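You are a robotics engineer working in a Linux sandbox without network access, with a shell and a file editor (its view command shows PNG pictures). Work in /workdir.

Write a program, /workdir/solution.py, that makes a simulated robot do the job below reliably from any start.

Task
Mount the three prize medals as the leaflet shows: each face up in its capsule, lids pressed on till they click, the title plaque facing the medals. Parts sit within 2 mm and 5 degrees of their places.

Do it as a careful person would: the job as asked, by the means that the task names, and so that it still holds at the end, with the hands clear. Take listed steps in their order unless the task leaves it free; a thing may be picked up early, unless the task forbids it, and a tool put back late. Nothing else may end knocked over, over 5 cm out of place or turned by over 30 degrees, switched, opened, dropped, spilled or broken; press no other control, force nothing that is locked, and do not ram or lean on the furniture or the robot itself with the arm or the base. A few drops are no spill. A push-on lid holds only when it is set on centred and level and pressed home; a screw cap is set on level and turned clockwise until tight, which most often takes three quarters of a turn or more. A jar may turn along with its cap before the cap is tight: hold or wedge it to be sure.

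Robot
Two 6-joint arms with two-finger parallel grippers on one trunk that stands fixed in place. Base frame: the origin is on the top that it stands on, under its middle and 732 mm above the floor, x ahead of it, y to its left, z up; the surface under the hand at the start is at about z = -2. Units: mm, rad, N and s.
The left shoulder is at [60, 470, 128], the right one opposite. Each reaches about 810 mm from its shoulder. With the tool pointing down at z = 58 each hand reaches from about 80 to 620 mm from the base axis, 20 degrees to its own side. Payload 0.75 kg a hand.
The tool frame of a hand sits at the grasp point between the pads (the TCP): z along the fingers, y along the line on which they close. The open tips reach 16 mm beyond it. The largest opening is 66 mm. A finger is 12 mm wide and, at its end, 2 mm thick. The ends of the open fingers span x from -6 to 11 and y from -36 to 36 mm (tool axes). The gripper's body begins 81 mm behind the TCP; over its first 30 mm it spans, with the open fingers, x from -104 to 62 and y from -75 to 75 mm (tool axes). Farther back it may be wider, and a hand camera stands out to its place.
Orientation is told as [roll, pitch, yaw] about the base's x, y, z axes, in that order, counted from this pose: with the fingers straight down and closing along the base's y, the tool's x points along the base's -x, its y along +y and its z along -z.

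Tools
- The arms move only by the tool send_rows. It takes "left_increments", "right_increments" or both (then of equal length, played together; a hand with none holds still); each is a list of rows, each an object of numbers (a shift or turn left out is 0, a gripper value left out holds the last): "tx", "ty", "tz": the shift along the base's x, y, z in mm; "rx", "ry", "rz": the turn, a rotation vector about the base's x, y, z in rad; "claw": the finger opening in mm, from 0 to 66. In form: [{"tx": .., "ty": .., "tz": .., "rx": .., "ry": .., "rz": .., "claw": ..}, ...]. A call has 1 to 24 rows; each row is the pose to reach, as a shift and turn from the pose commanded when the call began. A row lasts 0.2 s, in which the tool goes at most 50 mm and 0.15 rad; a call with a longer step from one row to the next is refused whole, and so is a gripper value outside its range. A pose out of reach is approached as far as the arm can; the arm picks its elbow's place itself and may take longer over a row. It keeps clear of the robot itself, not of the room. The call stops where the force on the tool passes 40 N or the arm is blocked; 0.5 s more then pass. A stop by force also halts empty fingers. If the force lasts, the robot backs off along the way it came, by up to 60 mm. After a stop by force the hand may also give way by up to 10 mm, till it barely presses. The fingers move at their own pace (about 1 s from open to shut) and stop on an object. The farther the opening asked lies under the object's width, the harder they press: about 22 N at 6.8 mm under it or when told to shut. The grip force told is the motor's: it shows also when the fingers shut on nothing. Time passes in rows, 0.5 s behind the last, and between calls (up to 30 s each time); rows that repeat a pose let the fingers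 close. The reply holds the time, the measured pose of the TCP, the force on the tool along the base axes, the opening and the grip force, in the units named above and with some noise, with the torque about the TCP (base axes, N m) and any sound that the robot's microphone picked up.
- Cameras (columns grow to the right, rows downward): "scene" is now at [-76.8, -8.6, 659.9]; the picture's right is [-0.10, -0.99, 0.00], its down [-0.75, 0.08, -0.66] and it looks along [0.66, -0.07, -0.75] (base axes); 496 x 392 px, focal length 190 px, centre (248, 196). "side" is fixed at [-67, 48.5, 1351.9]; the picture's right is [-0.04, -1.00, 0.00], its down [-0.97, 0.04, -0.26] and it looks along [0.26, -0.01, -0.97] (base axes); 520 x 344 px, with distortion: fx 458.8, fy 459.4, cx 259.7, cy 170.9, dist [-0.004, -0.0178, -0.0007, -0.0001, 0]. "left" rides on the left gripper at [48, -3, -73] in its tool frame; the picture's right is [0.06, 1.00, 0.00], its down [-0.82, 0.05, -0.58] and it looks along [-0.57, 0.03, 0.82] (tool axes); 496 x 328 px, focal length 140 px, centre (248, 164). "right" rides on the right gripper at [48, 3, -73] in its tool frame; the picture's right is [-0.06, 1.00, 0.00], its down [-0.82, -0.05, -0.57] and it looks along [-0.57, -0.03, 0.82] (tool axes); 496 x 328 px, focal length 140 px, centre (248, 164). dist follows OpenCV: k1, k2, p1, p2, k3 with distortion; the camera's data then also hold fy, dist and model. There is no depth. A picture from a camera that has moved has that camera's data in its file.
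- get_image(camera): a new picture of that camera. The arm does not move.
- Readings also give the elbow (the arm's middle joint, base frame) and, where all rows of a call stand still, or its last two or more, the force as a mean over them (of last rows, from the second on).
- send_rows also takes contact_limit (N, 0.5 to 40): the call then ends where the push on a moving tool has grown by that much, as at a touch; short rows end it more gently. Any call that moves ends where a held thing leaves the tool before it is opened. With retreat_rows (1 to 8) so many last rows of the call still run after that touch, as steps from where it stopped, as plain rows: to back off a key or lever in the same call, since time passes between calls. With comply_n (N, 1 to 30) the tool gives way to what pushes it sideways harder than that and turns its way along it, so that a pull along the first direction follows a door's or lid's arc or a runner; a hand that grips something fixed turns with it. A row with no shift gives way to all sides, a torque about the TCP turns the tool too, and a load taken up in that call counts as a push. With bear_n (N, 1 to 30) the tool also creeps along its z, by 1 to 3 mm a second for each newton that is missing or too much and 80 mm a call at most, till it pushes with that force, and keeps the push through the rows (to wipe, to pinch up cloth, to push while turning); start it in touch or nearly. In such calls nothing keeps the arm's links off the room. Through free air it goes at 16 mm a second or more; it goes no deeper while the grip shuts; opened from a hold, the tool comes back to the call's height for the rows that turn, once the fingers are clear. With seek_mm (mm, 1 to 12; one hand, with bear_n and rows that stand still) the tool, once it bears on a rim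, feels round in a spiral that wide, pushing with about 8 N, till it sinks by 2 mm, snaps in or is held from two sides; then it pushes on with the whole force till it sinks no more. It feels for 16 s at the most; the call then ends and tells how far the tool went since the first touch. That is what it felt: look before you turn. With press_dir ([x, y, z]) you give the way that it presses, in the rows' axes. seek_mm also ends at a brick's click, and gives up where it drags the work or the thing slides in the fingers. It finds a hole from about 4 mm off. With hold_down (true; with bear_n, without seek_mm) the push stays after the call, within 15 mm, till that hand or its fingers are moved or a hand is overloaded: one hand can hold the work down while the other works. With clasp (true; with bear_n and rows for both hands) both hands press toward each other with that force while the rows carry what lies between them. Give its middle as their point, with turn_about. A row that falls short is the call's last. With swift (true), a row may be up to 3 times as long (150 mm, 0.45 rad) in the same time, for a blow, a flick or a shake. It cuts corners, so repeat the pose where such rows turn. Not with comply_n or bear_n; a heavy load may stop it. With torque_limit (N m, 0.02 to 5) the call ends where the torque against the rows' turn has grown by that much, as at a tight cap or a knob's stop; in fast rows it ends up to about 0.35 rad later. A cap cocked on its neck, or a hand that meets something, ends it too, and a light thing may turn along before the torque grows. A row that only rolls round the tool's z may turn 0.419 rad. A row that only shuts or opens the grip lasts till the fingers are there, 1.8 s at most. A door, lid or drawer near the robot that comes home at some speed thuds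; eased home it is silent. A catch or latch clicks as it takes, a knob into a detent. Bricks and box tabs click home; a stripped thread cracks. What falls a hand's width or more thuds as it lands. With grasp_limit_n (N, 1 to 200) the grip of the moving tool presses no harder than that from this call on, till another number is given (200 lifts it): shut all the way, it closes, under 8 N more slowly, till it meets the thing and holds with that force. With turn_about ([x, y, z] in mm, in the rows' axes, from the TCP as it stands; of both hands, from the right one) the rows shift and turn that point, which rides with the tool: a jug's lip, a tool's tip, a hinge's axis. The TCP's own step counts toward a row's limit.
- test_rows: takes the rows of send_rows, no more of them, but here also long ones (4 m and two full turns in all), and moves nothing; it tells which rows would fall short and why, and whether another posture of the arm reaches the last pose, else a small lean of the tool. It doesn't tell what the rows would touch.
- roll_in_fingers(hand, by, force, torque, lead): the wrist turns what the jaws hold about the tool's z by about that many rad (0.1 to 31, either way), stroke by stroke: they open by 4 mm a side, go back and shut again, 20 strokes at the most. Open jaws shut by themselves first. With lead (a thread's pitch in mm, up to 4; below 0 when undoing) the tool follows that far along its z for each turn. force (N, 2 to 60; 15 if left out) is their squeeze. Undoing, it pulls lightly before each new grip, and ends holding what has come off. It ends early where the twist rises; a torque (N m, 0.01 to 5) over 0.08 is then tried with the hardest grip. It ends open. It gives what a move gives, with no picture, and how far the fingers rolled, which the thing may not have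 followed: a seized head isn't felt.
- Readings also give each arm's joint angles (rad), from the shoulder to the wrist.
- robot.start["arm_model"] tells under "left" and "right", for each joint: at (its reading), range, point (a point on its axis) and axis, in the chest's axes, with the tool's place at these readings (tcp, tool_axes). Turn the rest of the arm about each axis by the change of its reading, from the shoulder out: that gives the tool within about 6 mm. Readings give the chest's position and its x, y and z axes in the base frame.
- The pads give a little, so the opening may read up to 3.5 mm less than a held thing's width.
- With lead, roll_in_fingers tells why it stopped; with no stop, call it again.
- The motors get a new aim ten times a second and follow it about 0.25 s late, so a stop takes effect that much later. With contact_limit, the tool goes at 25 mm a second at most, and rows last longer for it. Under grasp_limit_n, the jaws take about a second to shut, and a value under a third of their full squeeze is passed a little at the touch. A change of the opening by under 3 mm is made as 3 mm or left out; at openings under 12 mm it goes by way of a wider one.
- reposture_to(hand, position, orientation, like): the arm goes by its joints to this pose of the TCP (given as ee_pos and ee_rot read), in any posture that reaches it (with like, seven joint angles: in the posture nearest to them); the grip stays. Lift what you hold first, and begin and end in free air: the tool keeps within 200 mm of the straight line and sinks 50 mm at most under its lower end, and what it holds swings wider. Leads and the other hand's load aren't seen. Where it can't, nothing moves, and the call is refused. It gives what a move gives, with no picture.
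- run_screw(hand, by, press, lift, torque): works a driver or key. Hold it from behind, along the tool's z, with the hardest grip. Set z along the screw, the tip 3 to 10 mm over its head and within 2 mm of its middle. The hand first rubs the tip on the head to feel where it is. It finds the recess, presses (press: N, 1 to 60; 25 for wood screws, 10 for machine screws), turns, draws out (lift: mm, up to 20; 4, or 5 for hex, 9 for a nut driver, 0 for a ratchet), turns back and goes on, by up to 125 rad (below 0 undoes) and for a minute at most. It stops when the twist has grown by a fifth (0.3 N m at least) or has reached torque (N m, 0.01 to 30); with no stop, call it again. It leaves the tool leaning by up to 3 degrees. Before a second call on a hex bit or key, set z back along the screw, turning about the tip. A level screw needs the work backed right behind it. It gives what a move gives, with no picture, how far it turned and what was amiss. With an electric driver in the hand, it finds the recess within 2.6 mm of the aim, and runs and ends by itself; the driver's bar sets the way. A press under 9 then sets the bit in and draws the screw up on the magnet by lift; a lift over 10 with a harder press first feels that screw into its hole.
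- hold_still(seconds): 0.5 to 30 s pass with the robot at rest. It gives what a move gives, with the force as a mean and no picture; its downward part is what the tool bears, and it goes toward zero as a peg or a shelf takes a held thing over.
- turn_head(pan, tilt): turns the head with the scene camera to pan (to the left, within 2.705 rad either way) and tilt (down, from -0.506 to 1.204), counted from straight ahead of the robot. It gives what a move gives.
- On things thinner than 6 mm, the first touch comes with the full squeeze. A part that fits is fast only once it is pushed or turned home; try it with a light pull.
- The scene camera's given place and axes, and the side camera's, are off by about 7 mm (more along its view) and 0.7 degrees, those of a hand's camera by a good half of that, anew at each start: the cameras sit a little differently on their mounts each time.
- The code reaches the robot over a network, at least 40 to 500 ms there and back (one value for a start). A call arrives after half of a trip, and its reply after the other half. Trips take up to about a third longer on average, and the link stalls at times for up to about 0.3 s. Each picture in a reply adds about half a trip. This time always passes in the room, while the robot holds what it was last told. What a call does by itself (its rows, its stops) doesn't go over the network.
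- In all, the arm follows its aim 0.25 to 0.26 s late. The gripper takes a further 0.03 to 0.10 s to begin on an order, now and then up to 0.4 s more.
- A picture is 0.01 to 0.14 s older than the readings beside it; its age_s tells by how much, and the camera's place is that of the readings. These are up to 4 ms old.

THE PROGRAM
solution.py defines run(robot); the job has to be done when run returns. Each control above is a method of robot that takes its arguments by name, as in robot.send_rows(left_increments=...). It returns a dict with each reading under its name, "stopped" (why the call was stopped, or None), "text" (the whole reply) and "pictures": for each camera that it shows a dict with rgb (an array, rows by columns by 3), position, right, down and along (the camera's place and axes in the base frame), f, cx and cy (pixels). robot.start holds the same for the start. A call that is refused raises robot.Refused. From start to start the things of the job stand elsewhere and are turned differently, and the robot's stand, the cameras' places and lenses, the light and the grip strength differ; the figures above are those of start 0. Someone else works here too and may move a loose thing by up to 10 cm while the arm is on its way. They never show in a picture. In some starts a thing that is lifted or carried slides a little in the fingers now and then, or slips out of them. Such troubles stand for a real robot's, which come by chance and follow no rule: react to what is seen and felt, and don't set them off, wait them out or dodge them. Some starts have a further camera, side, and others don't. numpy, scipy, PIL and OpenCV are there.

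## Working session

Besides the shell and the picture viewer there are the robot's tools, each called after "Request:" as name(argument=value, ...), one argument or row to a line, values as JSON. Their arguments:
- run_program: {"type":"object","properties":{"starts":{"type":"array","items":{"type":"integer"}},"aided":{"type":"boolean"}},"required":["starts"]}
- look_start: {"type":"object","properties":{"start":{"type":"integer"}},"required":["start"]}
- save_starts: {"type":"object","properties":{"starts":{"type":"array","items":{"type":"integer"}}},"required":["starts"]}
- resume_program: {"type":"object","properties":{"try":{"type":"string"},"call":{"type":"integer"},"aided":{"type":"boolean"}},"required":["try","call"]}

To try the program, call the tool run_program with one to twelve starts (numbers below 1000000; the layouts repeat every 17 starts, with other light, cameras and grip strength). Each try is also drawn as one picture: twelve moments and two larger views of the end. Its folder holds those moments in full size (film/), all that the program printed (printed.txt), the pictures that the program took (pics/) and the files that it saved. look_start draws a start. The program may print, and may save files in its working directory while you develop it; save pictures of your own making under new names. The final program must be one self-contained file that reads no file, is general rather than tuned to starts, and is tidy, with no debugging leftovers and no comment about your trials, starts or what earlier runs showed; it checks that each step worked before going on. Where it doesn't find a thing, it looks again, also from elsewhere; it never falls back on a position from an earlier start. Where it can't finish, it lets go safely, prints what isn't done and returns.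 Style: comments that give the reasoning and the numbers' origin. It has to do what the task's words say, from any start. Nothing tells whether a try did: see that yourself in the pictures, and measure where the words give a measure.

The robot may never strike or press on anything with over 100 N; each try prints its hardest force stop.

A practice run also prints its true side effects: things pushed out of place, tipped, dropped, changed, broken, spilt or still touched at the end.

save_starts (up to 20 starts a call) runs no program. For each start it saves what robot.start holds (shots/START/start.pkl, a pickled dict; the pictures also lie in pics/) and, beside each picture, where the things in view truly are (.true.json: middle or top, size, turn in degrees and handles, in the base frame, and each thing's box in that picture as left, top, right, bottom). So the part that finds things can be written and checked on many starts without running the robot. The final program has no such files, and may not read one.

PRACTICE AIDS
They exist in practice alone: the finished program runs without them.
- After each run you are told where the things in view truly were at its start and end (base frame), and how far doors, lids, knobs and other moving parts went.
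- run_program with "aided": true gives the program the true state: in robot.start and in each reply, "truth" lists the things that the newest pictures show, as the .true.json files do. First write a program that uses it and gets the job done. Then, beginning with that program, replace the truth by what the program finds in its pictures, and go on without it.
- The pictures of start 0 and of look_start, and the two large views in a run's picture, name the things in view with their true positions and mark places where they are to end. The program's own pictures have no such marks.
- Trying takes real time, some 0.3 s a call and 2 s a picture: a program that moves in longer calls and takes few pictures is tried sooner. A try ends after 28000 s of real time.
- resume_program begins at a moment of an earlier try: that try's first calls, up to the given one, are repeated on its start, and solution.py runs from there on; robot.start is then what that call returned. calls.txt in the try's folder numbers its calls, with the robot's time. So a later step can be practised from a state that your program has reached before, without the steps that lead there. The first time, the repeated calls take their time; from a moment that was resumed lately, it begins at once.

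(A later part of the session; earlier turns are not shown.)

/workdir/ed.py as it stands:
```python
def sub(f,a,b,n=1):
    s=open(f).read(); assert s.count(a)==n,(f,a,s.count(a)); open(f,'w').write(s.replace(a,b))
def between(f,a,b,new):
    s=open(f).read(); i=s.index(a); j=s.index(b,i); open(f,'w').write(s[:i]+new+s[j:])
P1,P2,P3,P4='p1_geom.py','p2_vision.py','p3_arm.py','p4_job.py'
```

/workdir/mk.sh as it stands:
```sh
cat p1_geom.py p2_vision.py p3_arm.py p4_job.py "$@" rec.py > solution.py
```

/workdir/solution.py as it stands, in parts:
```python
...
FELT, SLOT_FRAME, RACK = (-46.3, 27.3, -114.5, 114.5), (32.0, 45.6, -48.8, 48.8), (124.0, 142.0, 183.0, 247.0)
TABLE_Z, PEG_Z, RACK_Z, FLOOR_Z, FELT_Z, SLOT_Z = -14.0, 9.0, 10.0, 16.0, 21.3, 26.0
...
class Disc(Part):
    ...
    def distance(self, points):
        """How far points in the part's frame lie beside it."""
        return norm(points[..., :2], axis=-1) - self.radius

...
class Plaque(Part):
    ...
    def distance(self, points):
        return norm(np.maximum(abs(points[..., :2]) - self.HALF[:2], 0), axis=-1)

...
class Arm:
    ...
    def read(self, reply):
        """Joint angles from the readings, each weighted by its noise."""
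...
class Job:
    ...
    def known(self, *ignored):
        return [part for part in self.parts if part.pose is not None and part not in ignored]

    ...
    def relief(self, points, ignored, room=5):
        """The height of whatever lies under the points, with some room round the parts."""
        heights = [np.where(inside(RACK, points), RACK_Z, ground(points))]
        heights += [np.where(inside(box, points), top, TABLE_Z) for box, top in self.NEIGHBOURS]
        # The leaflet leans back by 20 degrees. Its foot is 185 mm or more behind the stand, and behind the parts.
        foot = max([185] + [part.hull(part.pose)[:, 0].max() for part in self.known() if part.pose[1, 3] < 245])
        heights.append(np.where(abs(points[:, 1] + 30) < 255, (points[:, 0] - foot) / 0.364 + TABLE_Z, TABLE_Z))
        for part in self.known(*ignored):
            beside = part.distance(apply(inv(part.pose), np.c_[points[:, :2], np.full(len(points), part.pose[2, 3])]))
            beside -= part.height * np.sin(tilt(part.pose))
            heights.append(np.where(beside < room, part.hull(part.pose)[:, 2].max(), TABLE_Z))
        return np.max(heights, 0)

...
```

```bash
cd /workdir && cat > u8.py <<'E'
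from ed import *
sub(P4,'''        for part in self.known(*ignored):
            beside = part.distance''','''        plaque = self.parts[-1]
        if not plaque.handled and plaque not in ignored:  # it tips so easily that its rack is shunned, seen full or not
            middle = np.r_[np.reshape(RACK, (2, 2)).mean(1), 0]
            heights.append(np.where(plaque.distance(points - middle) < room, plaque.height, TABLE_Z))
        for part in self.known(*ignored):
            beside = part.distance''')
E
python3 u8.py && ./mk.sh && python3 -c "compile(open('solution.py').read(),'s','exec')" && timeout 200 python3 t7.py 5 3; cat st.py | head -20; cat st2.py | head -20
```

```text
283,60,0 
235,10,-3 
260,58,-4 
import glob,re,sys,numpy as np
def nums(s): return [float(x) for x in re.findall(r'-?\d+\.?\d*',s)]
for f in sorted(sum([glob.glob('runs/%s_*/notes.txt'%r) for r in sys.argv[2:]],[])):
    L=open(f).read().split('\n'); cur=None
    for l in L:
        if 'PLAN' in l: w=l.split(); cur=dict(name=w[2]+' '+w[3],lean=w[9],direct=w[-1],arm=w[5][0])
        elif cur is None: continue
        elif ' measure ' in l: m=re.findall(r' t(\d+\.?\d*)',l); cur['t']=m
        elif ' held ' in l: cur['ht']=re.findall(r' t(\d+\.?\d*)',l)
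        elif ' hover ' in l:
            b=re.findall(r'\[([^\]]*)\]',l); cur['hv']=np.array(nums(b[3]))-nums(b[2]) if len(b)>4 else None
        elif ' bite ' in l: cur['b']=np.array(nums(re.findall(r'\[([^\]]*)\]',l)[0]))
        elif ' slid ' in l:
            b=[np.array(nums(x)) for x in re.findall(r'\[([^\]]*)\]',l)]; u=b[1]/np.linalg.norm(b[1]); cur['s']='%.1f'%((b[0]-cur['b'])@u); cur['bz']=cur['b'][2]; cur['F']='%.0f'%(b[2]@u)
        elif ' sunk ' in l and sys.argv[1] in cur['name']:
            b=re.findall(r'\[([^\]]*)\]',l); t=re.findall(r' t(\d+\.?\d*)',l)
            print(f.split('/')[1][9:],cur['name'][0],cur['arm'],cur['lean'],'pick',*cur['t'],'held',*cur['ht'],'bz',cur.get('bz'),'sl',cur.get('s'),cur.get('F'),'z',nums(b[2])[2],nums(b[3])[2],'t',t[-1],'Fz',nums(b[1])[2])
import glob,re,sys,numpy as np
def nums(s): return np.array([float(x) for x in re.findall(r'-?\d+\.?\d*',s)])
def br(l): return [nums(x) for x in re.findall(r'\[([^\]]*)\]',l)]
for f in sorted(sum([glob.glob('runs/%s_*/notes.txt'%r) for r in sys.argv[1:]],[])):
    if '114' in f: continue
    p=False; nh=0
    for l in open(f):
        if 'PLAN' in l: p='plaque' in l
        if not p: continue
        b=br(l)
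        if ' hover ' in l: nh+=1; h=b; left=float(l.split(']')[1].split('[')[0])
        if ' bite ' in l: bi=b[0]
        if ' slid ' in l: sl=b[0]
        if ' sunk ' in l:
            e=h[3]-h[2]
            print(f.split('/')[1][9:],'n%d hx%.1f l%.1f'%(nh,h[0][0],left),'e',*np.round(e,1),'b',bi[0],bi[2],'s',*sl,'z',b[0][2],'T%.0f'%(b[3][2]-16),re.findall(r' t(\d+) ',l)[-1]); nh=0
```

Request:
run_program(
  starts=[276,277,278,279,280,281,282,283,284,285,286,287],
  aided=true,
)

```text
start 276: the program ran to its end; ended at 679 s after 432 calls; force stops 0; side effects: none; picture: runs/044_start276/film.png
truly, at the start (base frame, mm): small capsule cup middle [447.0, 216.0, 21.0], turned -8.0 degrees; bronze prize medal middle [383.0, -4.0, 24.0], turned -91.0 degrees; large capsule cup middle [300.0, 188.0, 21.0], turned 31.0 degrees; gold prize medal middle [381.0, -94.0, 24.0], turned -91.0 degrees; medium capsule cup middle [328.0, 267.0, 21.0], turned -106.0 degrees; silver prize medal middle [386.0, 91.0, 24.0], turned -91.0 degrees; title plaque middle [412.0, 210.0, 28.0], turned -91.0 degrees; small capsule lid middle [405.0, -198.0, 17.0], turned 82.0 degrees; large capsule lid middle [265.0, -308.0, 17.0], turned -89.0 degrees; medium capsule lid middle [173.0, -177.0, 11.0], turned -148.0 degrees; medal stand middle [273.0, -2.0, 25.0], turned -91.0 degrees; medal board middle [318.0, -3.0, 10.0], turned -91.0 degrees; library seal press lever middle [297.0, 573.0, 131.0], turned to -0.0 degrees (shut 0.0, open 26.0); medal leaflet middle [586.0, -49.0, 131.0], turned -95.0 degrees; sleeve heat sealer bar middle [601.0, 335.0, 95.0], turned to -0.0 degrees (shut 0.0, open 24.0); library seal press seal die middle [324.0, 572.0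, 57.0], slid to -0.0 (shut 0.0, open 16.0)
truly, at the end (base frame, mm): small capsule cup middle [265.0, 75.0, 37.0], turned -93.0 degrees; bronze prize medal middle [265.0, 74.0, 42.0], turned -92.0 degrees; large capsule cup middle [263.0, -2.0, 37.0], turned 11.0 degrees; gold prize medal middle [262.0, -2.0, 42.0], turned -93.0 degrees; medium capsule cup middle [260.0, -79.0, 37.0], turned -137.0 degrees; silver prize medal middle [260.0, -79.0, 42.0], turned -94.0 degrees; title plaque middle [312.0, -2.0, 44.0], turned -91.0 degrees; small capsule lid middle [265.0, 75.0, 43.0], turned 104.0 degrees; large capsule lid middle [263.0, -2.0, 43.0], turned -61.0 degrees; medium capsule lid middle [260.0, -79.0, 43.0], turned 149.0 degrees; library seal press lever middle [297.0, 573.0, 131.0], turned to -0.0 degrees (shut 0.0, open 26.0); numbering press knob middle [288.0, -577.0, 73.0], turned to -0.0 degrees (shut 0.0, open 18.0); library seal press seal die middle [324.0, 572.0, 57.0], slid to -0.0 (shut 0.0, open 16.0); library seal press middle [324.0, 572.0, 48.0], turned -91.0 degrees; numbering press middle [292.0, -577.0, 41.0], turned -91.0 degrees; postage printer print key middle [560.0, -374.0, 128.0], slid to -0.0 (shut 0.0, open 3.0)
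truly, parts that move: library seal press lever turns from 0 (shut) to 26 (open) degrees: -0 at the start, -0 to -0 on the way, -0 at the end; sleeve heat sealer bar turns from 0 (shut) to 24 (open) degrees: -0 at the start, -0 to -0 on the way, -0 at the end; library seal press seal die slides from 0 (shut) to 16 (open) mm: -0 at the start, -0 to -0 on the way, -0 at the end; numbering press knob turns from 0 (shut) to 18 (open) degrees: -0 at the start, -0 to -0 on the way, -0 at the end; postage printer print key slides from 0 (shut) to 3 (open) mm: -0 at the start, -0 to -0 on the way, -0 at the end; coin counting bank zero key slides from 0 (shut) to 3 (open) mm: -0 at the start, -0 to -0 on the way, -0 at the end; desk right top drawer slides from 0 (shut) to 360 (open) mm: 0 at the start, 0 to 0 on the way, 0 at the end
All three medals and the plaque are mounted.

start 277: the program ran to its end; ended at 764 s after 409 calls; force stops 0; side effects: none; picture: runs/044_start277/film.png
truly, at the start (base frame, mm): small capsule cup middle [232.0, 197.0, 20.0], turned 96.0 degrees; bronze prize medal middle [400.0, -93.0, 23.0], turned -90.0 degrees; large capsule cup middle [254.0, 124.0, 20.0], turned -170.0 degrees; gold prize medal middle [400.0, -183.0, 23.0], turned -90.0 degrees; medium capsule cup middle [415.0, 206.0, 20.0], turned -2.0 degrees; silver prize medal middle [399.0, 2.0, 23.0], turned -90.0 degrees; title plaque middle [421.0, 123.0, 27.0], turned -90.0 degrees; small capsule lid middle [392.0, -343.0, 16.0], turned -51.0 degrees; large capsule lid middle [245.0, -370.0, 16.0], turned 61.0 degrees; medium capsule lid middle [266.0, -266.0, 16.0], turned -90.0 degrees; medal stand middle [290.0, -93.0, 24.0], turned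 -90.0 degrees; medal board middle [335.0, -93.0, 9.0], turned -90.0 degrees; medal leaflet middle [596.0, -158.0, 130.0], turned -88.0 degrees; library seal press lever middle [294.0, 482.0, 130.0], turned to -0.0 degrees (shut 0.0, open 26.0); library seal press seal die middle [321.0, 482.0, 56.0], slid to -0.0 (shut 0.0, open 16.0); sleeve heat sealer bar middle [606.0, 254.0, 93.0], turned to -0.0 degrees (shut 0.0, open 24.0)
truly, at the end (base frame, mm): small capsule cup middle [279.0, -17.0, 36.0], turned 86.0 degrees; bronze prize medal middle [278.0, -17.0, 41.0], turned -89.0 degrees; large capsule cup middle [278.0, -93.0, 36.0], turned -179.0 degrees; gold prize medal middle [277.0, -94.0, 41.0], turned -91.0 degrees; medium capsule cup middle [279.0, -171.0, 36.0], turned -68.0 degrees; silver prize medal middle [279.0, -172.0, 41.0], turned -92.0 degrees; title plaque middle [328.0, -92.0, 43.0], turned -90.0 degrees; small capsule lid middle [279.0, -17.0, 42.0], turned -12.0 degrees; large capsule lid middle [278.0, -93.0, 42.0], turned 92.0 degrees; medium capsule lid middle [279.0, -171.0, 42.0], turned -81.0 degrees; library seal press lever middle [294.0, 482.0, 130.0], turned to -0.0 degrees (shut 0.0, open 26.0); library seal press seal die middle [321.0, 482.0, 56.0], slid to -0.0 (shut 0.0, open 16.0); library seal press middle [321.0, 482.0, 47.0], turned -90.0 degrees; numbering press knob middle [324.0, -668.0, 72.0], turned to -0.0 degrees (shut 0.0, open 18.0); hole punch lever middle [297.0, 672.0, 72.0], turned to -0.0 degrees (shut 0.0, open 20.0); coin counting bank zero key middle [531.0, 539.0, 77.0], slid to -0.0 (shut 0.0, open 3.0)
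truly, parts that move: library seal press lever turns from 0 (shut) to 26 (open) degrees: -0 at the start, -0 to -0 on the way, -0 at the end; library seal press seal die slides from 0 (shut) to 16 (open) mm: -0 at the start, -0 to -0 on the way, -0 at the end; sleeve heat sealer bar turns from 0 (shut) to 24 (open) degrees: -0 at the start, -0 to -0 on the way, -0 at the end; hole punch lever turns from 0 (shut) to 20 (open) degrees: -0 at the start, -0 to -0 on the way, -0 at the end; numbering press knob turns from 0 (shut) to 18 (open) degrees: -0 at the start, -0 to -0 on the way, -0 at the end; coin counting bank zero key slides from 0 (shut) to 3 (open) mm: -0 at the start, -0 to -0 on the way, -0 at the end; postage printer print key slides from 0 (shut) to 3 (open) mm: -0 at the start, -0 to -0 on the way, -0 at the end
All three medals and the plaque are mounted.

start 278: the program ran to its end; ended at 824 s after 446 calls; force stops 0; side effects: none; picture: runs/044_start278/film.png
truly, at the start (base frame, mm): small capsule cup middle [287.0, 221.0, 17.0], turned 75.0 degrees; bronze prize medal middle [398.0, -2.0, 20.0], turned -95.0 degrees; large capsule cup middle [362.0, 283.0, 17.0], turned 108.0 degrees; gold prize medal middle [389.0, -92.0, 20.0], turned -95.0 degrees; medium capsule cup middle [456.0, 297.0, 17.0], turned 98.0 degrees; silver prize medal middle [407.0, 92.0, 20.0], turned -95.0 degrees; title plaque middle [441.0, 209.0, 25.0], turned -95.0 degrees; small capsule lid middle [414.0, -204.0, 13.0], turned 114.0 degrees; large capsule lid middle [262.0, -341.0, -1.0], turned 96.0 degrees; medium capsule lid middle [216.0, -156.0, 13.0], turned 141.0 degrees; medal stand middle [288.0, 8.0, 22.0], turned -95.0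 degrees; library seal press lever middle [352.0, 580.0, 128.0], turned to -0.0 degrees (shut 0.0, open 26.0); medal board middle [333.0, 4.0, 7.0], turned -95.0 degrees; library seal press seal die middle [379.0, 577.0, 54.0], slid to -0.0 (shut 0.0, open 16.0); medal leaflet middle [592.0, -28.0, 127.0], turned -99.0 degrees; library seal press middle [379.0, 577.0, 45.0], turned -95.0 degrees
truly, at the end (base frame, mm): small capsule cup middle [285.0, 84.0, 33.0], turned 61.0 degrees; bronze prize medal middle [285.0, 84.0, 39.0], turned -96.0 degrees; large capsule cup middle [279.0, 10.0, 33.0], turned 84.0 degrees; gold prize medal middle [279.0, 9.0, 39.0], turned -96.0 degrees; medium capsule cup middle [270.0, -69.0, 33.0], turned 61.0 degrees; silver prize medal middle [270.0, -70.0, 39.0], turned -95.0 degrees; title plaque middle [327.0, 5.0, 41.0], turned -95.0 degrees; small capsule lid middle [285.0, 84.0, 40.0], turned 141.0 degrees; large capsule lid middle [279.0, 10.0, 40.0], turned 132.0 degrees; medium capsule lid middle [270.0, -69.0, 40.0], turned 146.0 degrees; library seal press lever middle [352.0, 580.0, 128.0], turned to -0.0 degrees (shut 0.0, open 26.0); numbering press knob middle [263.0, -567.0, 70.0], turned to -0.0 degrees (shut 0.0, open 18.0); library seal press seal die middle [379.0, 577.0, 54.0], slid to -0.0 (shut 0.0, open 16.0); numbering press middle [267.0, -567.0, 38.0], turned -95.0 degrees; postage printer print key middle [548.0, -383.0, 125.0], slid to -0.0 (shut 0.0, open 3.0); library seal press middle [379.0, 577.0, 45.0], turned -95.0 degrees
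truly, parts that move: library seal press lever turns from 0 (shut) to 26 (open) degrees: -0 at the start, -0 to -0 on the way, -0 at the end; library seal press seal die slides from 0 (shut) to 16 (open) mm: -0 at the start, -0 to -0 on the way, -0 at the end; numbering press knob turns from 0 (shut) to 18 (open) degrees: -0 at the start, -0 to -0 on the way, -0 at the end; postage printer print key slides from 0 (shut) to 3 (open) mm: -0 at the start, -0 to -0 on the way, -0 at the end; sleeve heat sealer bar turns from 0 (shut) to 24 (open) degrees: -0 at the start, -0 to -0 on the way, -0 at the end; coin counting bank zero key slides from 0 (shut) to 3 (open) mm: -0 at the start, -0 to -0 on the way, -0 at the end; desk right top drawer slides from 0 (shut) to 360 (open) mm: 54.6 at the start, 54.6 to 54.6 on the way, 54.6 at the end; hole punch lever turns from 0 (shut) to 20 (open) degrees: -0 at the start, -0 to -0 on the way, -0 at the end
All three medals and the plaque are mounted.

start 279: the program ran to its end; ended at 697 s after 413 calls; force stops 0; side effects: none; picture: runs/044_start279/film.png
truly, at the start (base frame, mm): small capsule cup middle [250.0, 349.0, 20.0], turned -164.0 degrees; bronze prize medal middle [378.0, 68.0, 23.0], turned -86.0 degrees; large capsule cup middle [182.0, 324.0, 20.0], turned -20.0 degrees; gold prize medal middle [384.0, -22.0, 23.0], turned -86.0 degrees; medium capsule cup middle [174.0, -17.0, 13.0], turned -6.0 degrees; silver prize medal middle [371.0, 163.0, 23.0], turned -86.0 degrees; title plaque middle [385.0, 284.0, 28.0], turned -86.0 degrees; small capsule lid middle [406.0, -151.0, 16.0], turned 166.0 degrees; large capsule lid middle [172.0, -173.0, 2.0], turned 85.0 degrees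; medium capsule lid middle [367.0, -236.0, 16.0], turned -64.0 degrees; numbering press knob middle [340.0, -512.0, 73.0], turned to -0.0 degrees (shut 0.0, open 18.0); numbering press middle [343.0, -511.0, 41.0], turned -86.0 degrees; postage printer print key middle [590.0, -283.0, 128.0], slid to -0.0 (shut 0.0, open 3.0); postcard bundle middle [642.0, -505.0, 53.0], turned -105.0 degrees; postcard bundle middle [630.0, -495.0, 31.0], turned -79.0 degrees; postcard bundle middle [636.0, -500.0, 9.0], turned -96.0 degrees
truly, at the end (base frame, mm): small capsule cup middle [252.0, 135.0, 36.0], turned 170.0 degrees; bronze prize medal middle [251.0, 135.0, 42.0], turned -86.0 degrees; large capsule cup middle [258.0, 58.0, 36.0], turned -33.0 degrees; gold prize medal middle [257.0, 58.0, 42.0], turned -86.0 degrees; medium capsule cup middle [263.0, -19.0, 36.0], turned -41.0 degrees; silver prize medal middle [262.0, -20.0, 42.0], turned -85.0 degrees; title plaque middle [307.0, 62.0, 44.0], turned -86.0 degrees; small capsule lid middle [252.0, 135.0, 43.0], turned -139.0 degrees; large capsule lid middle [258.0, 58.0, 43.0], turned 115.0 degrees; medium capsule lid middle [263.0, -19.0, 43.0], turned -36.0 degrees; numbering press knob middle [340.0, -512.0, 73.0], turned to -0.0 degrees (shut 0.0, open 18.0); library seal press lever middle [235.0, 634.0, 130.0], turned to -0.0 degrees (shut 0.0, open 26.0); numbering press middle [343.0, -511.0, 41.0], turned -86.0 degrees; library seal press seal die middle [262.0, 636.0, 56.0], slid to -0.0 (shut 0.0, open 16.0); library seal press middle [262.0, 636.0, 48.0], turned -86.0 degrees; sleeve heat sealer bar middle [562.0, 427.0, 94.0], turned to -0.0 degrees (shut 0.0, open 24.0)
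truly, parts that move: numbering press knob turns from 0 (shut) to 18 (open) degrees: -0 at the start, -0 to -0 on the way, -0 at the end; postage printer print key slides from 0 (shut) to 3 (open) mm: -0 at the start, -0 to -0 on the way, -0 at the end; library seal press lever turns from 0 (shut) to 26 (open) degrees: -0 at the start, -0 to -0 on the way, -0 at the end; library seal press seal die slides from 0 (shut) to 16 (open) mm: -0 at the start, -0 to -0 on the way, -0 at the end; sleeve heat sealer bar turns from 0 (shut) to 24 (open) degrees: -0 at the start, -0 to -0 on the way, -0 at the end; desk right top drawer slides from 0 (shut) to 360 (open) mm: 0 at the start, 0 to 0 on the way, 0 at the end
All three medals and the plaque are mounted.

start 280: the program ran to its end; ended at 714 s after 429 calls; force stops 0; side effects: none; picture: runs/044_start280/film.png
truly, at the start (base frame, mm): small capsule cup middle [299.0, 266.0, 21.0], turned -138.0 degrees; bronze prize medal middle [396.0, -46.0, 24.0], turned -97.0 degrees; large capsule cup middle [384.0, 256.0, 21.0], turned 108.0 degrees; gold prize medal middle [385.0, -136.0, 24.0], turned -97.0 degrees; medium capsule cup middle [221.0, 254.0, 14.0], turned -160.0 degrees; silver prize medal middle [407.0, 48.0, 24.0], turned -97.0 degrees; title plaque middle [444.0, 164.0, 28.0], turned -97.0 degrees; small capsule lid middle [369.0, -269.0, 17.0], turned 97.0 degrees; large capsule lid middle [206.0, -357.0, 11.0], turned 15.0 degrees; medium capsule lid middle [254.0, -215.0, 17.0], turned -55.0 degrees; medal stand middle [287.0, -34.0, 25.0], turned -97.0 degrees; medal board middle [331.0, -39.0, 10.0], turned -97.0 degrees; medal leaflet middle [591.0, -79.0,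 131.0], turned -92.0 degrees; library seal press lever middle [363.0, 536.0, 131.0], turned to -0.0 degrees (shut 0.0, open 26.0); library seal press seal die middle [390.0, 533.0, 57.0], slid to -0.0 (shut 0.0, open 16.0); library seal press middle [390.0, 533.0, 48.0], turned -97.0 degrees
truly, at the end (base frame, mm): small capsule cup middle [286.0, 43.0, 37.0], turned -156.0 degrees; bronze prize medal middle [285.0, 43.0, 42.0], turned -97.0 degrees; large capsule cup middle [276.0, -33.0, 37.0], turned 78.0 degrees; gold prize medal middle [276.0, -32.0, 42.0], turned -97.0 degrees; medium capsule cup middle [267.0, -110.0, 37.0], turned 127.0 degrees; silver prize medal middle [266.0, -111.0, 42.0], turned -98.0 degrees; title plaque middle [325.0, -37.0, 44.0], turned -97.0 degrees; small capsule lid middle [286.0, 43.0, 44.0], turned 136.0 degrees; large capsule lid middle [276.0, -33.0, 44.0], turned 71.0 degrees; medium capsule lid middle [267.0, -110.0, 44.0], turned -48.0 degrees; library seal press lever middle [363.0, 536.0, 131.0], turned to -0.0 degrees (shut 0.0, open 26.0); library seal press seal die middle [390.0, 533.0, 57.0], slid to -0.0 (shut 0.0, open 16.0); numbering press knob middle [249.0, -608.0, 73.0], turned to -0.0 degrees (shut 0.0, open 18.0); library seal press middle [390.0, 533.0, 48.0], turned -97.0 degrees; postage printer print key middle [538.0, -431.0, 129.0], slid to -0.0 (shut 0.0, open 3.0); numbering press middle [252.0, -609.0, 41.0], turned -97.0 degrees
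truly, parts that move: library seal press lever turns from 0 (shut) to 26 (open) degrees: -0 at the start, -0 to -0 on the way, -0 at the end; library seal press seal die slides from 0 (shut) to 16 (open) mm: -0 at the start, -0 to -0 on the way, -0 at the end; numbering press knob turns from 0 (shut) to 18 (open) degrees: -0 at the start, -0 to -0 on the way, -0 at the end; postage printer print key slides from 0 (shut) to 3 (open) mm: -0 at the start, -0 to -0 on the way, -0 at the end; sleeve heat sealer bar turns from 0 (shut) to 24 (open) degrees: -0 at the start, -0 to -0 on the way, -0 at the end; hole punch lever turns from 0 (shut) to 20 (open) degrees: -0 at the start, -0 to -0 on the way, -0 at the end; desk right top drawer slides from 0 (shut) to 360 (open) mm: 0 at the start, 0 to 0 on the way, 0 at the end
All three medals and the plaque are mounted.

start 281: the program ran to its end; ended at 845 s after 450 calls; force stops 0; side effects: none; picture: runs/044_start281/film.png
truly, at the start (base frame, mm): small capsule cup middle [183.0, 197.0, 14.0], turned 136.0 degrees; bronze prize medal middle [348.0, -84.0, 17.0], turned -89.0 degrees; large capsule cup middle [232.0, 111.0, 14.0], turned 7.0 degrees; gold prize medal middle [350.0, -174.0, 17.0], turned -89.0 degrees; medium capsule cup middle [283.0, 196.0, 14.0], turned 112.0 degrees; silver prize medal middle [347.0, 11.0, 17.0], turned -89.0 degrees; title plaque middle [368.0, 132.0, 21.0], turned -89.0 degrees; small capsule lid middle [356.0, -247.0, 10.0], turned 125.0 degrees; large capsule lid middle [210.0, -414.0, 4.0], turned 170.0 degrees; medium capsule lid middle [296.0, -374.0, 10.0], turned -173.0 degrees; postage printer print key middle [540.0, -446.0, 121.0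], slid to -0.0 (shut 0.0, open 3.0); sleeve heat sealer bar middle [552.0, 265.0, 88.0], turned to -0.0 degrees (shut 0.0, open 24.0); postage printer middle [553.0, -445.0, 54.0], turned -89.0 degrees; numbering press knob middle [278.0, -660.0, 66.0], turned to -0.0 degrees (shut 0.0, open 18.0); sleeve heat sealer middle [541.0, 265.0, 29.0], turned -89.0 degrees; numbering press middle [281.0, -660.0, 34.0], turned -89.0 degrees
truly, at the end (base frame, mm): small capsule cup middle [226.0, -9.0, 30.0], turned 136.0 degrees; bronze prize medal middle [226.0, -10.0, 35.0], turned -89.0 degrees; large capsule cup middle [227.0, -86.0, 30.0], turned 2.0 degrees; gold prize medal middle [226.0, -86.0, 35.0], turned -88.0 degrees; medium capsule cup middle [229.0, -163.0, 30.0], turned 51.0 degrees; silver prize medal middle [230.0, -163.0, 35.0], turned -89.0 degrees; title plaque middle [277.0, -84.0, 37.0], turned -89.0 degrees; small capsule lid middle [226.0, -9.0, 36.0], turned 158.0 degrees; large capsule lid middle [227.0, -86.0, 36.0], turned -119.0 degrees; medium capsule lid middle [229.0, -163.0, 36.0], turned -134.0 degrees; library seal press lever middle [241.0, 478.0, 124.0], turned to -0.0 degrees (shut 0.0, open 26.0); library seal press seal die middle [267.0, 484.0, 50.0], slid to -0.0 (shut 0.0, open 16.0); library seal press middle [267.0, 484.0, 41.0], turned -77.0 degrees; postage printer print key middle [540.0, -446.0, 121.0], slid to -0.0 (shut 0.0, open 3.0); numbering press knob middle [278.0, -660.0, 66.0], turned to -0.0 degrees (shut 0.0, open 18.0); numbering press middle [281.0, -660.0, 34.0], turned -89.0 degrees
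truly, parts that move: postage printer print key slides from 0 (shut) to 3 (open) mm: -0 at the start, -0 to -0 on the way, -0 at the end; sleeve heat sealer bar turns from 0 (shut) to 24 (open) degrees: -0 at the start, -0 to -0 on the way, -0 at the end; numbering press knob turns from 0 (shut) to 18 (open) degrees: -0 at the start, -0 to -0 on the way, -0 at the end; library seal press lever turns from 0 (shut) to 26 (open) degrees: -0 at the start, -0 to -0 on the way, -0 at the end; library seal press seal die slides from 0 (shut) to 16 (open) mm: -0 at the start, -0 to -0 on the way, -0 at the end; coin counting bank zero key slides from 0 (shut) to 3 (open) mm: -0 at the start, -0 to -0 on the way, -0 at the end; coin counting bank lid turns from 0 (shut) to 100 (open) degrees: -0 at the start, -0 to -0 on the way, -0 at the end; hole punch lever turns from 0 (shut) to 20 (open) degrees: -0 at the start, -0 to -0 on the way, -0 at the end
All three medals and the plaque are mounted.

start 282: the program ran to its end; ended at 964 s after 596 calls; force stops 0; side effects: none; picture: runs/044_start282/film.png
truly, at the start (base frame, mm): small capsule cup middle [249.0, 387.0, 22.0], turned 82.0 degrees; bronze prize medal middle [372.0, 84.0, 25.0], turned -88.0 degrees; large capsule cup middle [211.0, 243.0, 22.0], turned 112.0 degrees; gold prize medal middle [376.0, -6.0, 25.0], turned -88.0 degrees; medium capsule cup middle [322.0, 411.0, 15.0], turned -175.0 degrees; silver prize medal middle [369.0, 179.0, 25.0], turned -88.0 degrees; title plaque middle [387.0, 300.0, 29.0], turned -88.0 degrees; small capsule lid middle [367.0, -105.0, 18.0], turned -51.0 degrees; large capsule lid middle [242.0, -220.0, 18.0], turned -170.0 degrees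; medium capsule lid middle [185.0, -103.0, 16.0], turned 69.0 degrees; numbering press knob middle [315.0, -493.0, 74.0], turned to -0.0 degrees (shut 0.0, open 18.0); numbering press middle [319.0, -493.0, 42.0], turned -88.0 degrees; sleeve heat sealer bar middle [568.0, 437.0, 96.0], turned to -0.0 degrees (shut 0.0, open 24.0); postcard bundle middle [617.0, -497.0, 54.0], turned -107.0 degrees; postcard bundle middle [606.0, -487.0, 32.0], turned -81.0 degrees; postage printer print key middle [573.0, -273.0, 130.0], slid to -0.0 (shut 0.0, open 3.0)
truly, at the end (base frame, mm): small capsule cup middle [249.0, 156.0, 38.0], turned 47.0 degrees; bronze prize medal middle [248.0, 156.0, 43.0], turned -87.0 degrees; large capsule cup middle [252.0, 79.0, 38.0], turned 83.0 degrees; gold prize medal middle [252.0, 79.0, 43.0], turned -88.0 degrees; medium capsule cup middle [254.0, 1.0, 38.0], turned 92.0 degrees; silver prize medal middle [255.0, 2.0, 43.0], turned -86.0 degrees; title plaque middle [320.0, 62.0, 28.0], turned -90.0 degrees; small capsule lid middle [249.0, 156.0, 45.0], turned -1.0 degrees; large capsule lid middle [252.0, 79.0, 45.0], turned -151.0 degrees; medium capsule lid middle [254.0, 1.0, 45.0], turned -10.0 degrees; numbering press knob middle [315.0, -493.0, 74.0], turned to -0.0 degrees (shut 0.0, open 18.0); numbering press middle [319.0, -493.0, 42.0], turned -88.0 degrees; library seal press lever middle [249.0, 655.0, 132.0], turned to -0.0 degrees (shut 0.0, open 26.0); library seal press seal die middle [276.0, 656.0, 58.0], slid to -0.0 (shut 0.0, open 16.0); sleeve heat sealer bar middle [568.0, 437.0, 96.0], turned to -0.0 degrees (shut 0.0, open 24.0); library seal press middle [276.0, 656.0, 49.0], turned -88.0 degrees
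truly, parts that move: numbering press knob turns from 0 (shut) to 18 (open) degrees: -0 at the start, -0 to -0 on the way, -0 at the end; sleeve heat sealer bar turns from 0 (shut) to 24 (open) degrees: -0 at the start, -0 to -0 on the way, -0 at the end; postage printer print key slides from 0 (shut) to 3 (open) mm: -0 at the start, -0 to -0 on the way, -0 at the end; library seal press lever turns from 0 (shut) to 26 (open) degrees: -0 at the start, -0 to -0 on the way, -0 at the end; library seal press seal die slides from 0 (shut) to 16 (open) mm: -0 at the start, -0 to -0 on the way, -0 at the end; desk right top drawer slides from 0 (shut) to 360 (open) mm: 0 at the start, 0 to 0 on the way, 0 at the end
title plaque: neither hand can take it
Not done: title plaque

start 283: the program ran to its end; ended at 747 s after 505 calls; force stops 0; side effects: none; picture: runs/044_start283/film.png
truly, at the start (base frame, mm): small capsule cup middle [223.0, 310.0, 21.0], turned 29.0 degrees; bronze prize medal middle [376.0, -9.0, 24.0], turned -96.0 degrees; large capsule cup middle [269.0, 226.0, 21.0], turned -37.0 degrees; gold prize medal middle [367.0, -98.0, 24.0], turned -96.0 degrees; medium capsule cup middle [381.0, 292.0, 21.0], turned 25.0 degrees; silver prize medal middle [385.0, 86.0, 24.0], turned -96.0 degrees; title plaque middle [420.0, 203.0, 28.0], turned -96.0 degrees; small capsule lid middle [360.0, -231.0, 17.0], turned 71.0 degrees; large capsule lid middle [141.0, -258.0, 11.0], turned -126.0 degrees; medium capsule lid middle [224.0, -167.0, 17.0], turned -96.0 degrees; postage printer print key middle [525.0, -390.0, 128.0], slid to -0.0 (shut 0.0, open 3.0); numbering press knob middle [239.0, -573.0, 73.0], turned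 to -0.0 degrees (shut 0.0, open 18.0); postage printer middle [537.0, -391.0, 61.0], turned -96.0 degrees; postcard bundle middle [539.0, -618.0, 53.0], turned -115.0 degrees; postcard bundle middle [529.0, -607.0, 31.0], turned -89.0 degrees; numbering press middle [243.0, -573.0, 41.0], turned -96.0 degrees
truly, at the end (base frame, mm): small capsule cup middle [264.0, 79.0, 37.0], turned 18.0 degrees; bronze prize medal middle [264.0, 78.0, 42.0], turned -95.0 degrees; large capsule cup middle [256.0, 3.0, 37.0], turned -44.0 degrees; gold prize medal middle [256.0, 2.0, 42.0], turned -94.0 degrees; medium capsule cup middle [248.0, -74.0, 37.0], turned -14.0 degrees; silver prize medal middle [248.0, -74.0, 42.0], turned -97.0 degrees; title plaque middle [305.0, -1.0, 44.0], turned -96.0 degrees; small capsule lid middle [264.0, 79.0, 43.0], turned 106.0 degrees; large capsule lid middle [256.0, 3.0, 43.0], turned -145.0 degrees; medium capsule lid middle [248.0, -74.0, 43.0], turned -92.0 degrees; library seal press lever middle [332.0, 574.0, 131.0], turned to -0.0 degrees (shut 0.0, open 26.0); numbering press knob middle [239.0, -573.0, 73.0], turned to -0.0 degrees (shut 0.0, open 18.0); library seal press seal die middle [359.0, 571.0, 57.0], slid to -0.0 (shut 0.0, open 16.0); postage printer print key middle [525.0, -390.0, 128.0], slid to -0.0 (shut 0.0, open 3.0); numbering press middle [243.0, -573.0, 41.0], turned -96.0 degrees; library seal press middle [359.0, 571.0, 48.0], turned -96.0 degrees
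truly, parts that move: postage printer print key slides from 0 (shut) to 3 (open) mm: -0 at the start, -0 to -0 on the way, -0 at the end; numbering press knob turns from 0 (shut) to 18 (open) degrees: -0 at the start, -0 to -0 on the way, -0 at the end; library seal press lever turns from 0 (shut) to 26 (open) degrees: -0 at the start, -0 to -0 on the way, -0 at the end; library seal press seal die slides from 0 (shut) to 16 (open) mm: -0 at the start, -0 to -0 on the way, -0 at the end; sleeve heat sealer bar turns from 0 (shut) to 24 (open) degrees: -0 at the start, -0 to -0 on the way, -0 at the end; coin counting bank zero key slides from 0 (shut) to 3 (open) mm: -0 at the start, -0 to -0 on the way, -0 at the end; desk right top drawer slides from 0 (shut) to 360 (open) mm: 0 at the start, 0 to 0 on the way, 0 at the end
All three medals and the plaque are mounted.

start 284: the program ran to its end; ended at 656 s after 407 calls; force stops 0; side effects: none; picture: runs/044_start284/film.png
truly, at the start (base frame, mm): small capsule cup middle [180.0, 273.0, 8.0], turned 28.0 degrees; bronze prize medal middle [352.0, -71.0, 25.0], turned -95.0 degrees; large capsule cup middle [315.0, 251.0, 19.0], turned -45.0 degrees; gold prize medal middle [345.0, -160.0, 25.0], turned -95.0 degrees; medium capsule cup middle [327.0, 161.0, 22.0], turned -59.0 degrees; silver prize medal middle [360.0, 24.0, 25.0], turned -95.0 degrees; title plaque middle [393.0, 142.0, 29.0], turned -95.0 degrees; small capsule lid middle [324.0, -307.0, 18.0], turned 79.0 degrees; large capsule lid middle [144.0, -329.0, 18.0], turned -40.0 degrees; medium capsule lid middle [239.0, -227.0, 18.0], turned 80.0 degrees; medal board middle [287.0, -65.0, 11.0], turned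 -95.0 degrees; medal stand middle [243.0, -62.0, 26.0], turned -95.0 degrees; medal leaflet middle [563.0, -157.0, 132.0], turned -95.0 degrees; library seal press lever middle [300.0, 511.0, 132.0], turned to -0.0 degrees (shut 0.0, open 26.0); picture postcard middle [704.0, -5.0, 308.0], turned -95.0 degrees; picture postcard middle [691.0, -164.0, 308.0], turned -95.0 degrees
truly, at the end (base frame, mm): small capsule cup middle [238.0, 14.0, 38.0], turned 19.0 degrees; bronze prize medal middle [238.0, 14.0, 43.0], turned -94.0 degrees; large capsule cup middle [231.0, -61.0, 38.0], turned -164.0 degrees; gold prize medal middle [231.0, -61.0, 43.0], turned -95.0 degrees; medium capsule cup middle [225.0, -139.0, 38.0], turned -127.0 degrees; silver prize medal middle [225.0, -139.0, 43.0], turned -95.0 degrees; title plaque middle [281.0, -64.0, 45.0], turned -95.0 degrees; small capsule lid middle [238.0, 14.0, 44.0], turned 116.0 degrees; large capsule lid middle [231.0, -61.0, 44.0], turned -34.0 degrees; medium capsule lid middle [225.0, -139.0, 44.0], turned 90.0 degrees; library seal press lever middle [300.0, 511.0, 132.0], turned to -0.0 degrees (shut 0.0, open 26.0); library seal press seal die middle [327.0, 508.0, 58.0], slid to -0.0 (shut 0.0, open 16.0); library seal press middle [327.0, 508.0, 49.0], turned -95.0 degrees; postage printer print key middle [507.0, -450.0, 129.0], slid to -0.0 (shut 0.0, open 3.0); numbering press knob middle [224.0, -637.0, 74.0], turned to -0.0 degrees (shut 0.0, open 18.0); postage printer middle [519.0, -451.0, 62.0], turned -95.0 degrees
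truly, parts that move: library seal press lever turns from 0 (shut) to 26 (open) degrees: -0 at the start, -0 to -0 on the way, -0 at the end; library seal press seal die slides from 0 (shut) to 16 (open) mm: -0 at the start, -0 to -0 on the way, -0 at the end; postage printer print key slides from 0 (shut) to 3 (open) mm: -0 at the start, -0 to -0 on the way, -0 at the end; numbering press knob turns from 0 (shut) to 18 (open) degrees: -0 at the start, -0 to -0 on the way, -0 at the end; sleeve heat sealer bar turns from 0 (shut) to 24 (open) degrees: -0 at the start, -0 to -0 on the way, -0 at the end; hole punch lever turns from 0 (shut) to 20 (open) degrees: -0 at the start, -0 to -0 on the way, -0 at the end; desk right top drawer slides from 0 (shut) to 360 (open) mm: 0 at the start, 0 to 0 on the way, 0 at the end
All three medals and the plaque are mounted.

start 285: the program ran to its end; ended at 713 s after 434 calls; force stops 0; side effects: none; picture: runs/044_start285/film.png
truly, at the start (base frame, mm): small capsule cup middle [264.0, 352.0, 20.0], turned 69.0 degrees; bronze prize medal middle [360.0, 43.0, 23.0], turned -93.0 degrees; large capsule cup middle [295.0, 254.0, 20.0], turned 69.0 degrees; gold prize medal middle [356.0, -47.0, 23.0], turned -93.0 degrees; medium capsule cup middle [341.0, 323.0, 20.0], turned 4.0 degrees; silver prize medal middle [365.0, 138.0, 23.0], turned -93.0 degrees; title plaque middle [394.0, 257.0, 27.0], turned -93.0 degrees; small capsule lid middle [291.0, -136.0, 16.0], turned -139.0 degrees; large capsule lid middle [225.0, -246.0, 16.0], turned 147.0 degrees; medium capsule lid middle [217.0, -122.0, 16.0], turned -93.0 degrees; numbering press knob middle [251.0, -527.0, 72.0], turned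 to -0.0 degrees (shut 0.0, open 18.0); numbering press middle [255.0, -527.0, 40.0], turned -93.0 degrees; postage printer print key middle [528.0, -331.0, 127.0], slid to -0.0 (shut 0.0, open 3.0); library seal press lever middle [288.0, 622.0, 130.0], turned to -0.0 degrees (shut 0.0, open 26.0); postcard bundle middle [552.0, -557.0, 52.0], turned -112.0 degrees; postcard bundle middle [542.0, -547.0, 30.0], turned -86.0 degrees
truly, at the end (base frame, mm): small capsule cup middle [244.0, 126.0, 36.0], turned 41.0 degrees; bronze prize medal middle [243.0, 127.0, 41.0], turned -95.0 degrees; large capsule cup middle [239.0, 49.0, 36.0], turned 45.0 degrees; gold prize medal middle [239.0, 49.0, 41.0], turned -93.0 degrees; medium capsule cup middle [236.0, -28.0, 36.0], turned -37.0 degrees; silver prize medal middle [236.0, -28.0, 41.0], turned -93.0 degrees; title plaque middle [289.0, 48.0, 43.0], turned -93.0 degrees; small capsule lid middle [244.0, 126.0, 42.0], turned -93.0 degrees; large capsule lid middle [239.0, 49.0, 42.0], turned 162.0 degrees; medium capsule lid middle [236.0, -28.0, 42.0], turned -91.0 degrees; numbering press knob middle [251.0, -527.0, 72.0], turned to -0.0 degrees (shut 0.0, open 18.0); library seal press lever middle [288.0, 622.0, 130.0], turned to -0.0 degrees (shut 0.0, open 26.0); numbering press middle [255.0, -527.0, 40.0], turned -93.0 degrees; library seal press seal die middle [315.0, 621.0, 56.0], slid to -0.0 (shut 0.0, open 16.0); postage printer print key middle [528.0, -331.0, 127.0], slid to -0.0 (shut 0.0, open 3.0); library seal press middle [315.0, 621.0, 47.0], turned -93.0 degrees
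truly, parts that move: numbering press knob turns from 0 (shut) to 18 (open) degrees: -0 at the start, -0 to -0 on the way, -0 at the end; postage printer print key slides from 0 (shut) to 3 (open) mm: -0 at the start, -0 to -0 on the way, -0 at the end; library seal press lever turns from 0 (shut) to 26 (open) degrees: -0 at the start, -0 to -0 on the way, -0 at the end; library seal press seal die slides from 0 (shut) to 16 (open) mm: -0 at the start, -0 to -0 on the way, -0 at the end; sleeve heat sealer bar turns from 0 (shut) to 24 (open) degrees: -0 at the start, -0 to -0 on the way, -0 at the end
All three medals and the plaque are mounted.

start 286: the program ran to its end; ended at 742 s after 419 calls; force stops 0; side effects: none; picture: runs/044_start286/film.png
truly, at the start (base frame, mm): small capsule cup middle [174.0, 216.0, 14.0], turned 161.0 degrees; bronze prize medal middle [347.0, -70.0, 24.0], turned -97.0 degrees; large capsule cup middle [263.0, 111.0, 21.0], turned 1.0 degrees; gold prize medal middle [336.0, -159.0, 24.0], turned -97.0 degrees; medium capsule cup middle [389.0, 230.0, 21.0], turned -109.0 degrees; silver prize medal middle [358.0, 24.0, 24.0], turned -97.0 degrees; title plaque middle [394.0, 141.0, 28.0], turned -97.0 degrees; small capsule lid middle [289.0, -238.0, 17.0], turned 53.0 degrees; large capsule lid middle [139.0, -255.0, 17.0], turned 18.0 degrees; medium capsule lid middle [279.0, -318.0, 17.0], turned -127.0 degrees; medal stand middle [237.0, -57.0, 25.0], turned -97.0 degrees; medal board middle [282.0, -63.0, 10.0], turned -97.0 degrees; medal leaflet middle [556.0, -102.0, 131.0], turned -94.0 degrees; library seal press lever middle [313.0, 513.0, 131.0], turned to -0.0 degrees (shut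 0.0, open 26.0); library seal press seal die middle [340.0, 510.0, 57.0], slid to -0.0 (shut 0.0, open 16.0); sleeve heat sealer bar middle [595.0, 248.0, 94.0], turned to -0.0 degrees (shut 0.0, open 24.0)
truly, at the end (base frame, mm): small capsule cup middle [235.0, 20.0, 37.0], turned -143.0 degrees; bronze prize medal middle [235.0, 19.0, 42.0], turned -98.0 degrees; large capsule cup middle [226.0, -55.0, 37.0], turned -30.0 degrees; gold prize medal middle [227.0, -55.0, 42.0], turned -96.0 degrees; medium capsule cup middle [218.0, -133.0, 37.0], turned -172.0 degrees; silver prize medal middle [218.0, -134.0, 42.0], turned -95.0 degrees; title plaque middle [275.0, -60.0, 44.0], turned -96.0 degrees; small capsule lid middle [235.0, 20.0, 43.0], turned 78.0 degrees; large capsule lid middle [226.0, -55.0, 43.0], turned 17.0 degrees; medium capsule lid middle [218.0, -133.0, 43.0], turned -98.0 degrees; library seal press lever middle [313.0, 513.0, 131.0], turned to -0.0 degrees (shut 0.0, open 26.0); library seal press seal die middle [340.0, 510.0, 57.0], slid to -0.0 (shut 0.0, open 16.0); postage printer print key middle [489.0, -454.0, 128.0], slid to -0.0 (shut 0.0, open 3.0); library seal press middle [340.0, 510.0, 48.0], turned -97.0 degrees; numbering press knob middle [201.0, -632.0, 73.0], turned to -0.0 degrees (shut 0.0, open 18.0); postage printer middle [502.0, -456.0, 61.0], turned -97.0 degrees
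truly, parts that move: library seal press lever turns from 0 (shut) to 26 (open) degrees: -0 at the start, -0 to -0 on the way, -0 at the end; library seal press seal die slides from 0 (shut) to 16 (open) mm: -0 at the start, -0 to -0 on the way, -0 at the end; sleeve heat sealer bar turns from 0 (shut) to 24 (open) degrees: -0 at the start, -0 to -0 on the way, -0 at the end; postage printer print key slides from 0 (shut) to 3 (open) mm: -0 at the start, -0 to -0 on the way, -0 at the end; numbering press knob turns from 0 (shut) to 18 (open) degrees: -0 at the start, -0 to -0 on the way, -0 at the end; hole punch lever turns from 0 (shut) to 20 (open) degrees: -0 at the start, -0 to -0 on the way, -0 at the end; desk right top drawer slides from 0 (shut) to 360 (open) mm: 0 at the start, 0 to 0 on the way, 0 at the end
All three medals and the plaque are mounted.

start 287: the program ran to its end; ended at 792 s after 458 calls; force stops 0; side effects: none; picture: runs/044_start287/film.png
truly, at the start (base frame, mm): small capsule cup middle [399.0, 243.0, 18.0], turned -88.0 degrees; bronze prize medal middle [351.0, -71.0, 25.0], turned -96.0 degrees; large capsule cup middle [280.0, 95.0, 22.0], turned 82.0 degrees; gold prize medal middle [341.0, -161.0, 25.0], turned -96.0 degrees; medium capsule cup middle [322.0, 176.0, 22.0], turned 71.0 degrees; silver prize medal middle [361.0, 23.0, 25.0], turned -96.0 degrees; title plaque middle [398.0, 140.0, 30.0], turned -96.0 degrees; small capsule lid middle [326.0, -251.0, 18.0], turned -71.0 degrees; large capsule lid middle [148.0, -344.0, 18.0], turned 175.0 degrees; medium capsule lid middle [324.0, -365.0, 18.0], turned 56.0 degrees; medal stand middle [242.0, -59.0, 27.0], turned -96.0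 degrees; medal board middle [286.0, -64.0, 12.0], turned -96.0 degrees; medal leaflet middle [528.0, -125.0, 132.0], turned -95.0 degrees; sleeve heat sealer bar middle [597.0, 248.0, 96.0], turned to -0.0 degrees (shut 0.0, open 24.0); library seal press lever middle [314.0, 512.0, 132.0], turned to -0.0 degrees (shut 0.0, open 26.0); picture postcard middle [687.0, -174.0, 308.0], turned -96.0 degrees
truly, at the end (base frame, mm): small capsule cup middle [240.0, 19.0, 38.0], turned -121.0 degrees; bronze prize medal middle [240.0, 19.0, 44.0], turned -96.0 degrees; large capsule cup middle [231.0, -58.0, 38.0], turned 68.0 degrees; gold prize medal middle [231.0, -58.0, 44.0], turned -96.0 degrees; medium capsule cup middle [223.0, -134.0, 38.0], turned 20.0 degrees; silver prize medal middle [222.0, -134.0, 44.0], turned -95.0 degrees; title plaque middle [280.0, -62.0, 46.0], turned -96.0 degrees; small capsule lid middle [240.0, 19.0, 45.0], turned -37.0 degrees; large capsule lid middle [231.0, -58.0, 45.0], turned -157.0 degrees; medium capsule lid middle [223.0, -134.0, 45.0], turned 70.0 degrees; library seal press lever middle [314.0, 512.0, 132.0], turned to -0.0 degrees (shut 0.0, open 26.0); library seal press seal die middle [341.0, 509.0, 58.0], slid to -0.0 (shut 0.0, open 16.0); postage printer print key middle [495.0, -455.0, 130.0], slid to -0.0 (shut 0.0, open 3.0); library seal press middle [341.0, 509.0, 50.0], turned -96.0 degrees; numbering press knob middle [207.0, -634.0, 75.0], turned to -0.0 degrees (shut 0.0, open 18.0); postage printer middle [508.0, -456.0, 62.0], turned -96.0 degrees
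truly, parts that move: sleeve heat sealer bar turns from 0 (shut) to 24 (open) degrees: -0 at the start, -0 to -0 on the way, -0 at the end; library seal press lever turns from 0 (shut) to 26 (open) degrees: -0 at the start, -0 to -0 on the way, -0 at the end; library seal press seal die slides from 0 (shut) to 16 (open) mm: -0 at the start, -0 to -0 on the way, -0 at the end; postage printer print key slides from 0 (shut) to 3 (open) mm: -0 at the start, -0 to -0 on the way, -0 at the end; numbering press knob turns from 0 (shut) to 18 (open) degrees: -0 at the start, -0 to -0 on the way, -0 at the end; hole punch lever turns from 0 (shut) to 20 (open) degrees: -0 at the start, -0 to -0 on the way, -0 at the end; desk right top drawer slides from 0 (shut) to 360 (open) mm: 30.3 at the start, 30.3 to 30.3 on the way, 30.3 at the end
All three medals and the plaque are mounted.
```

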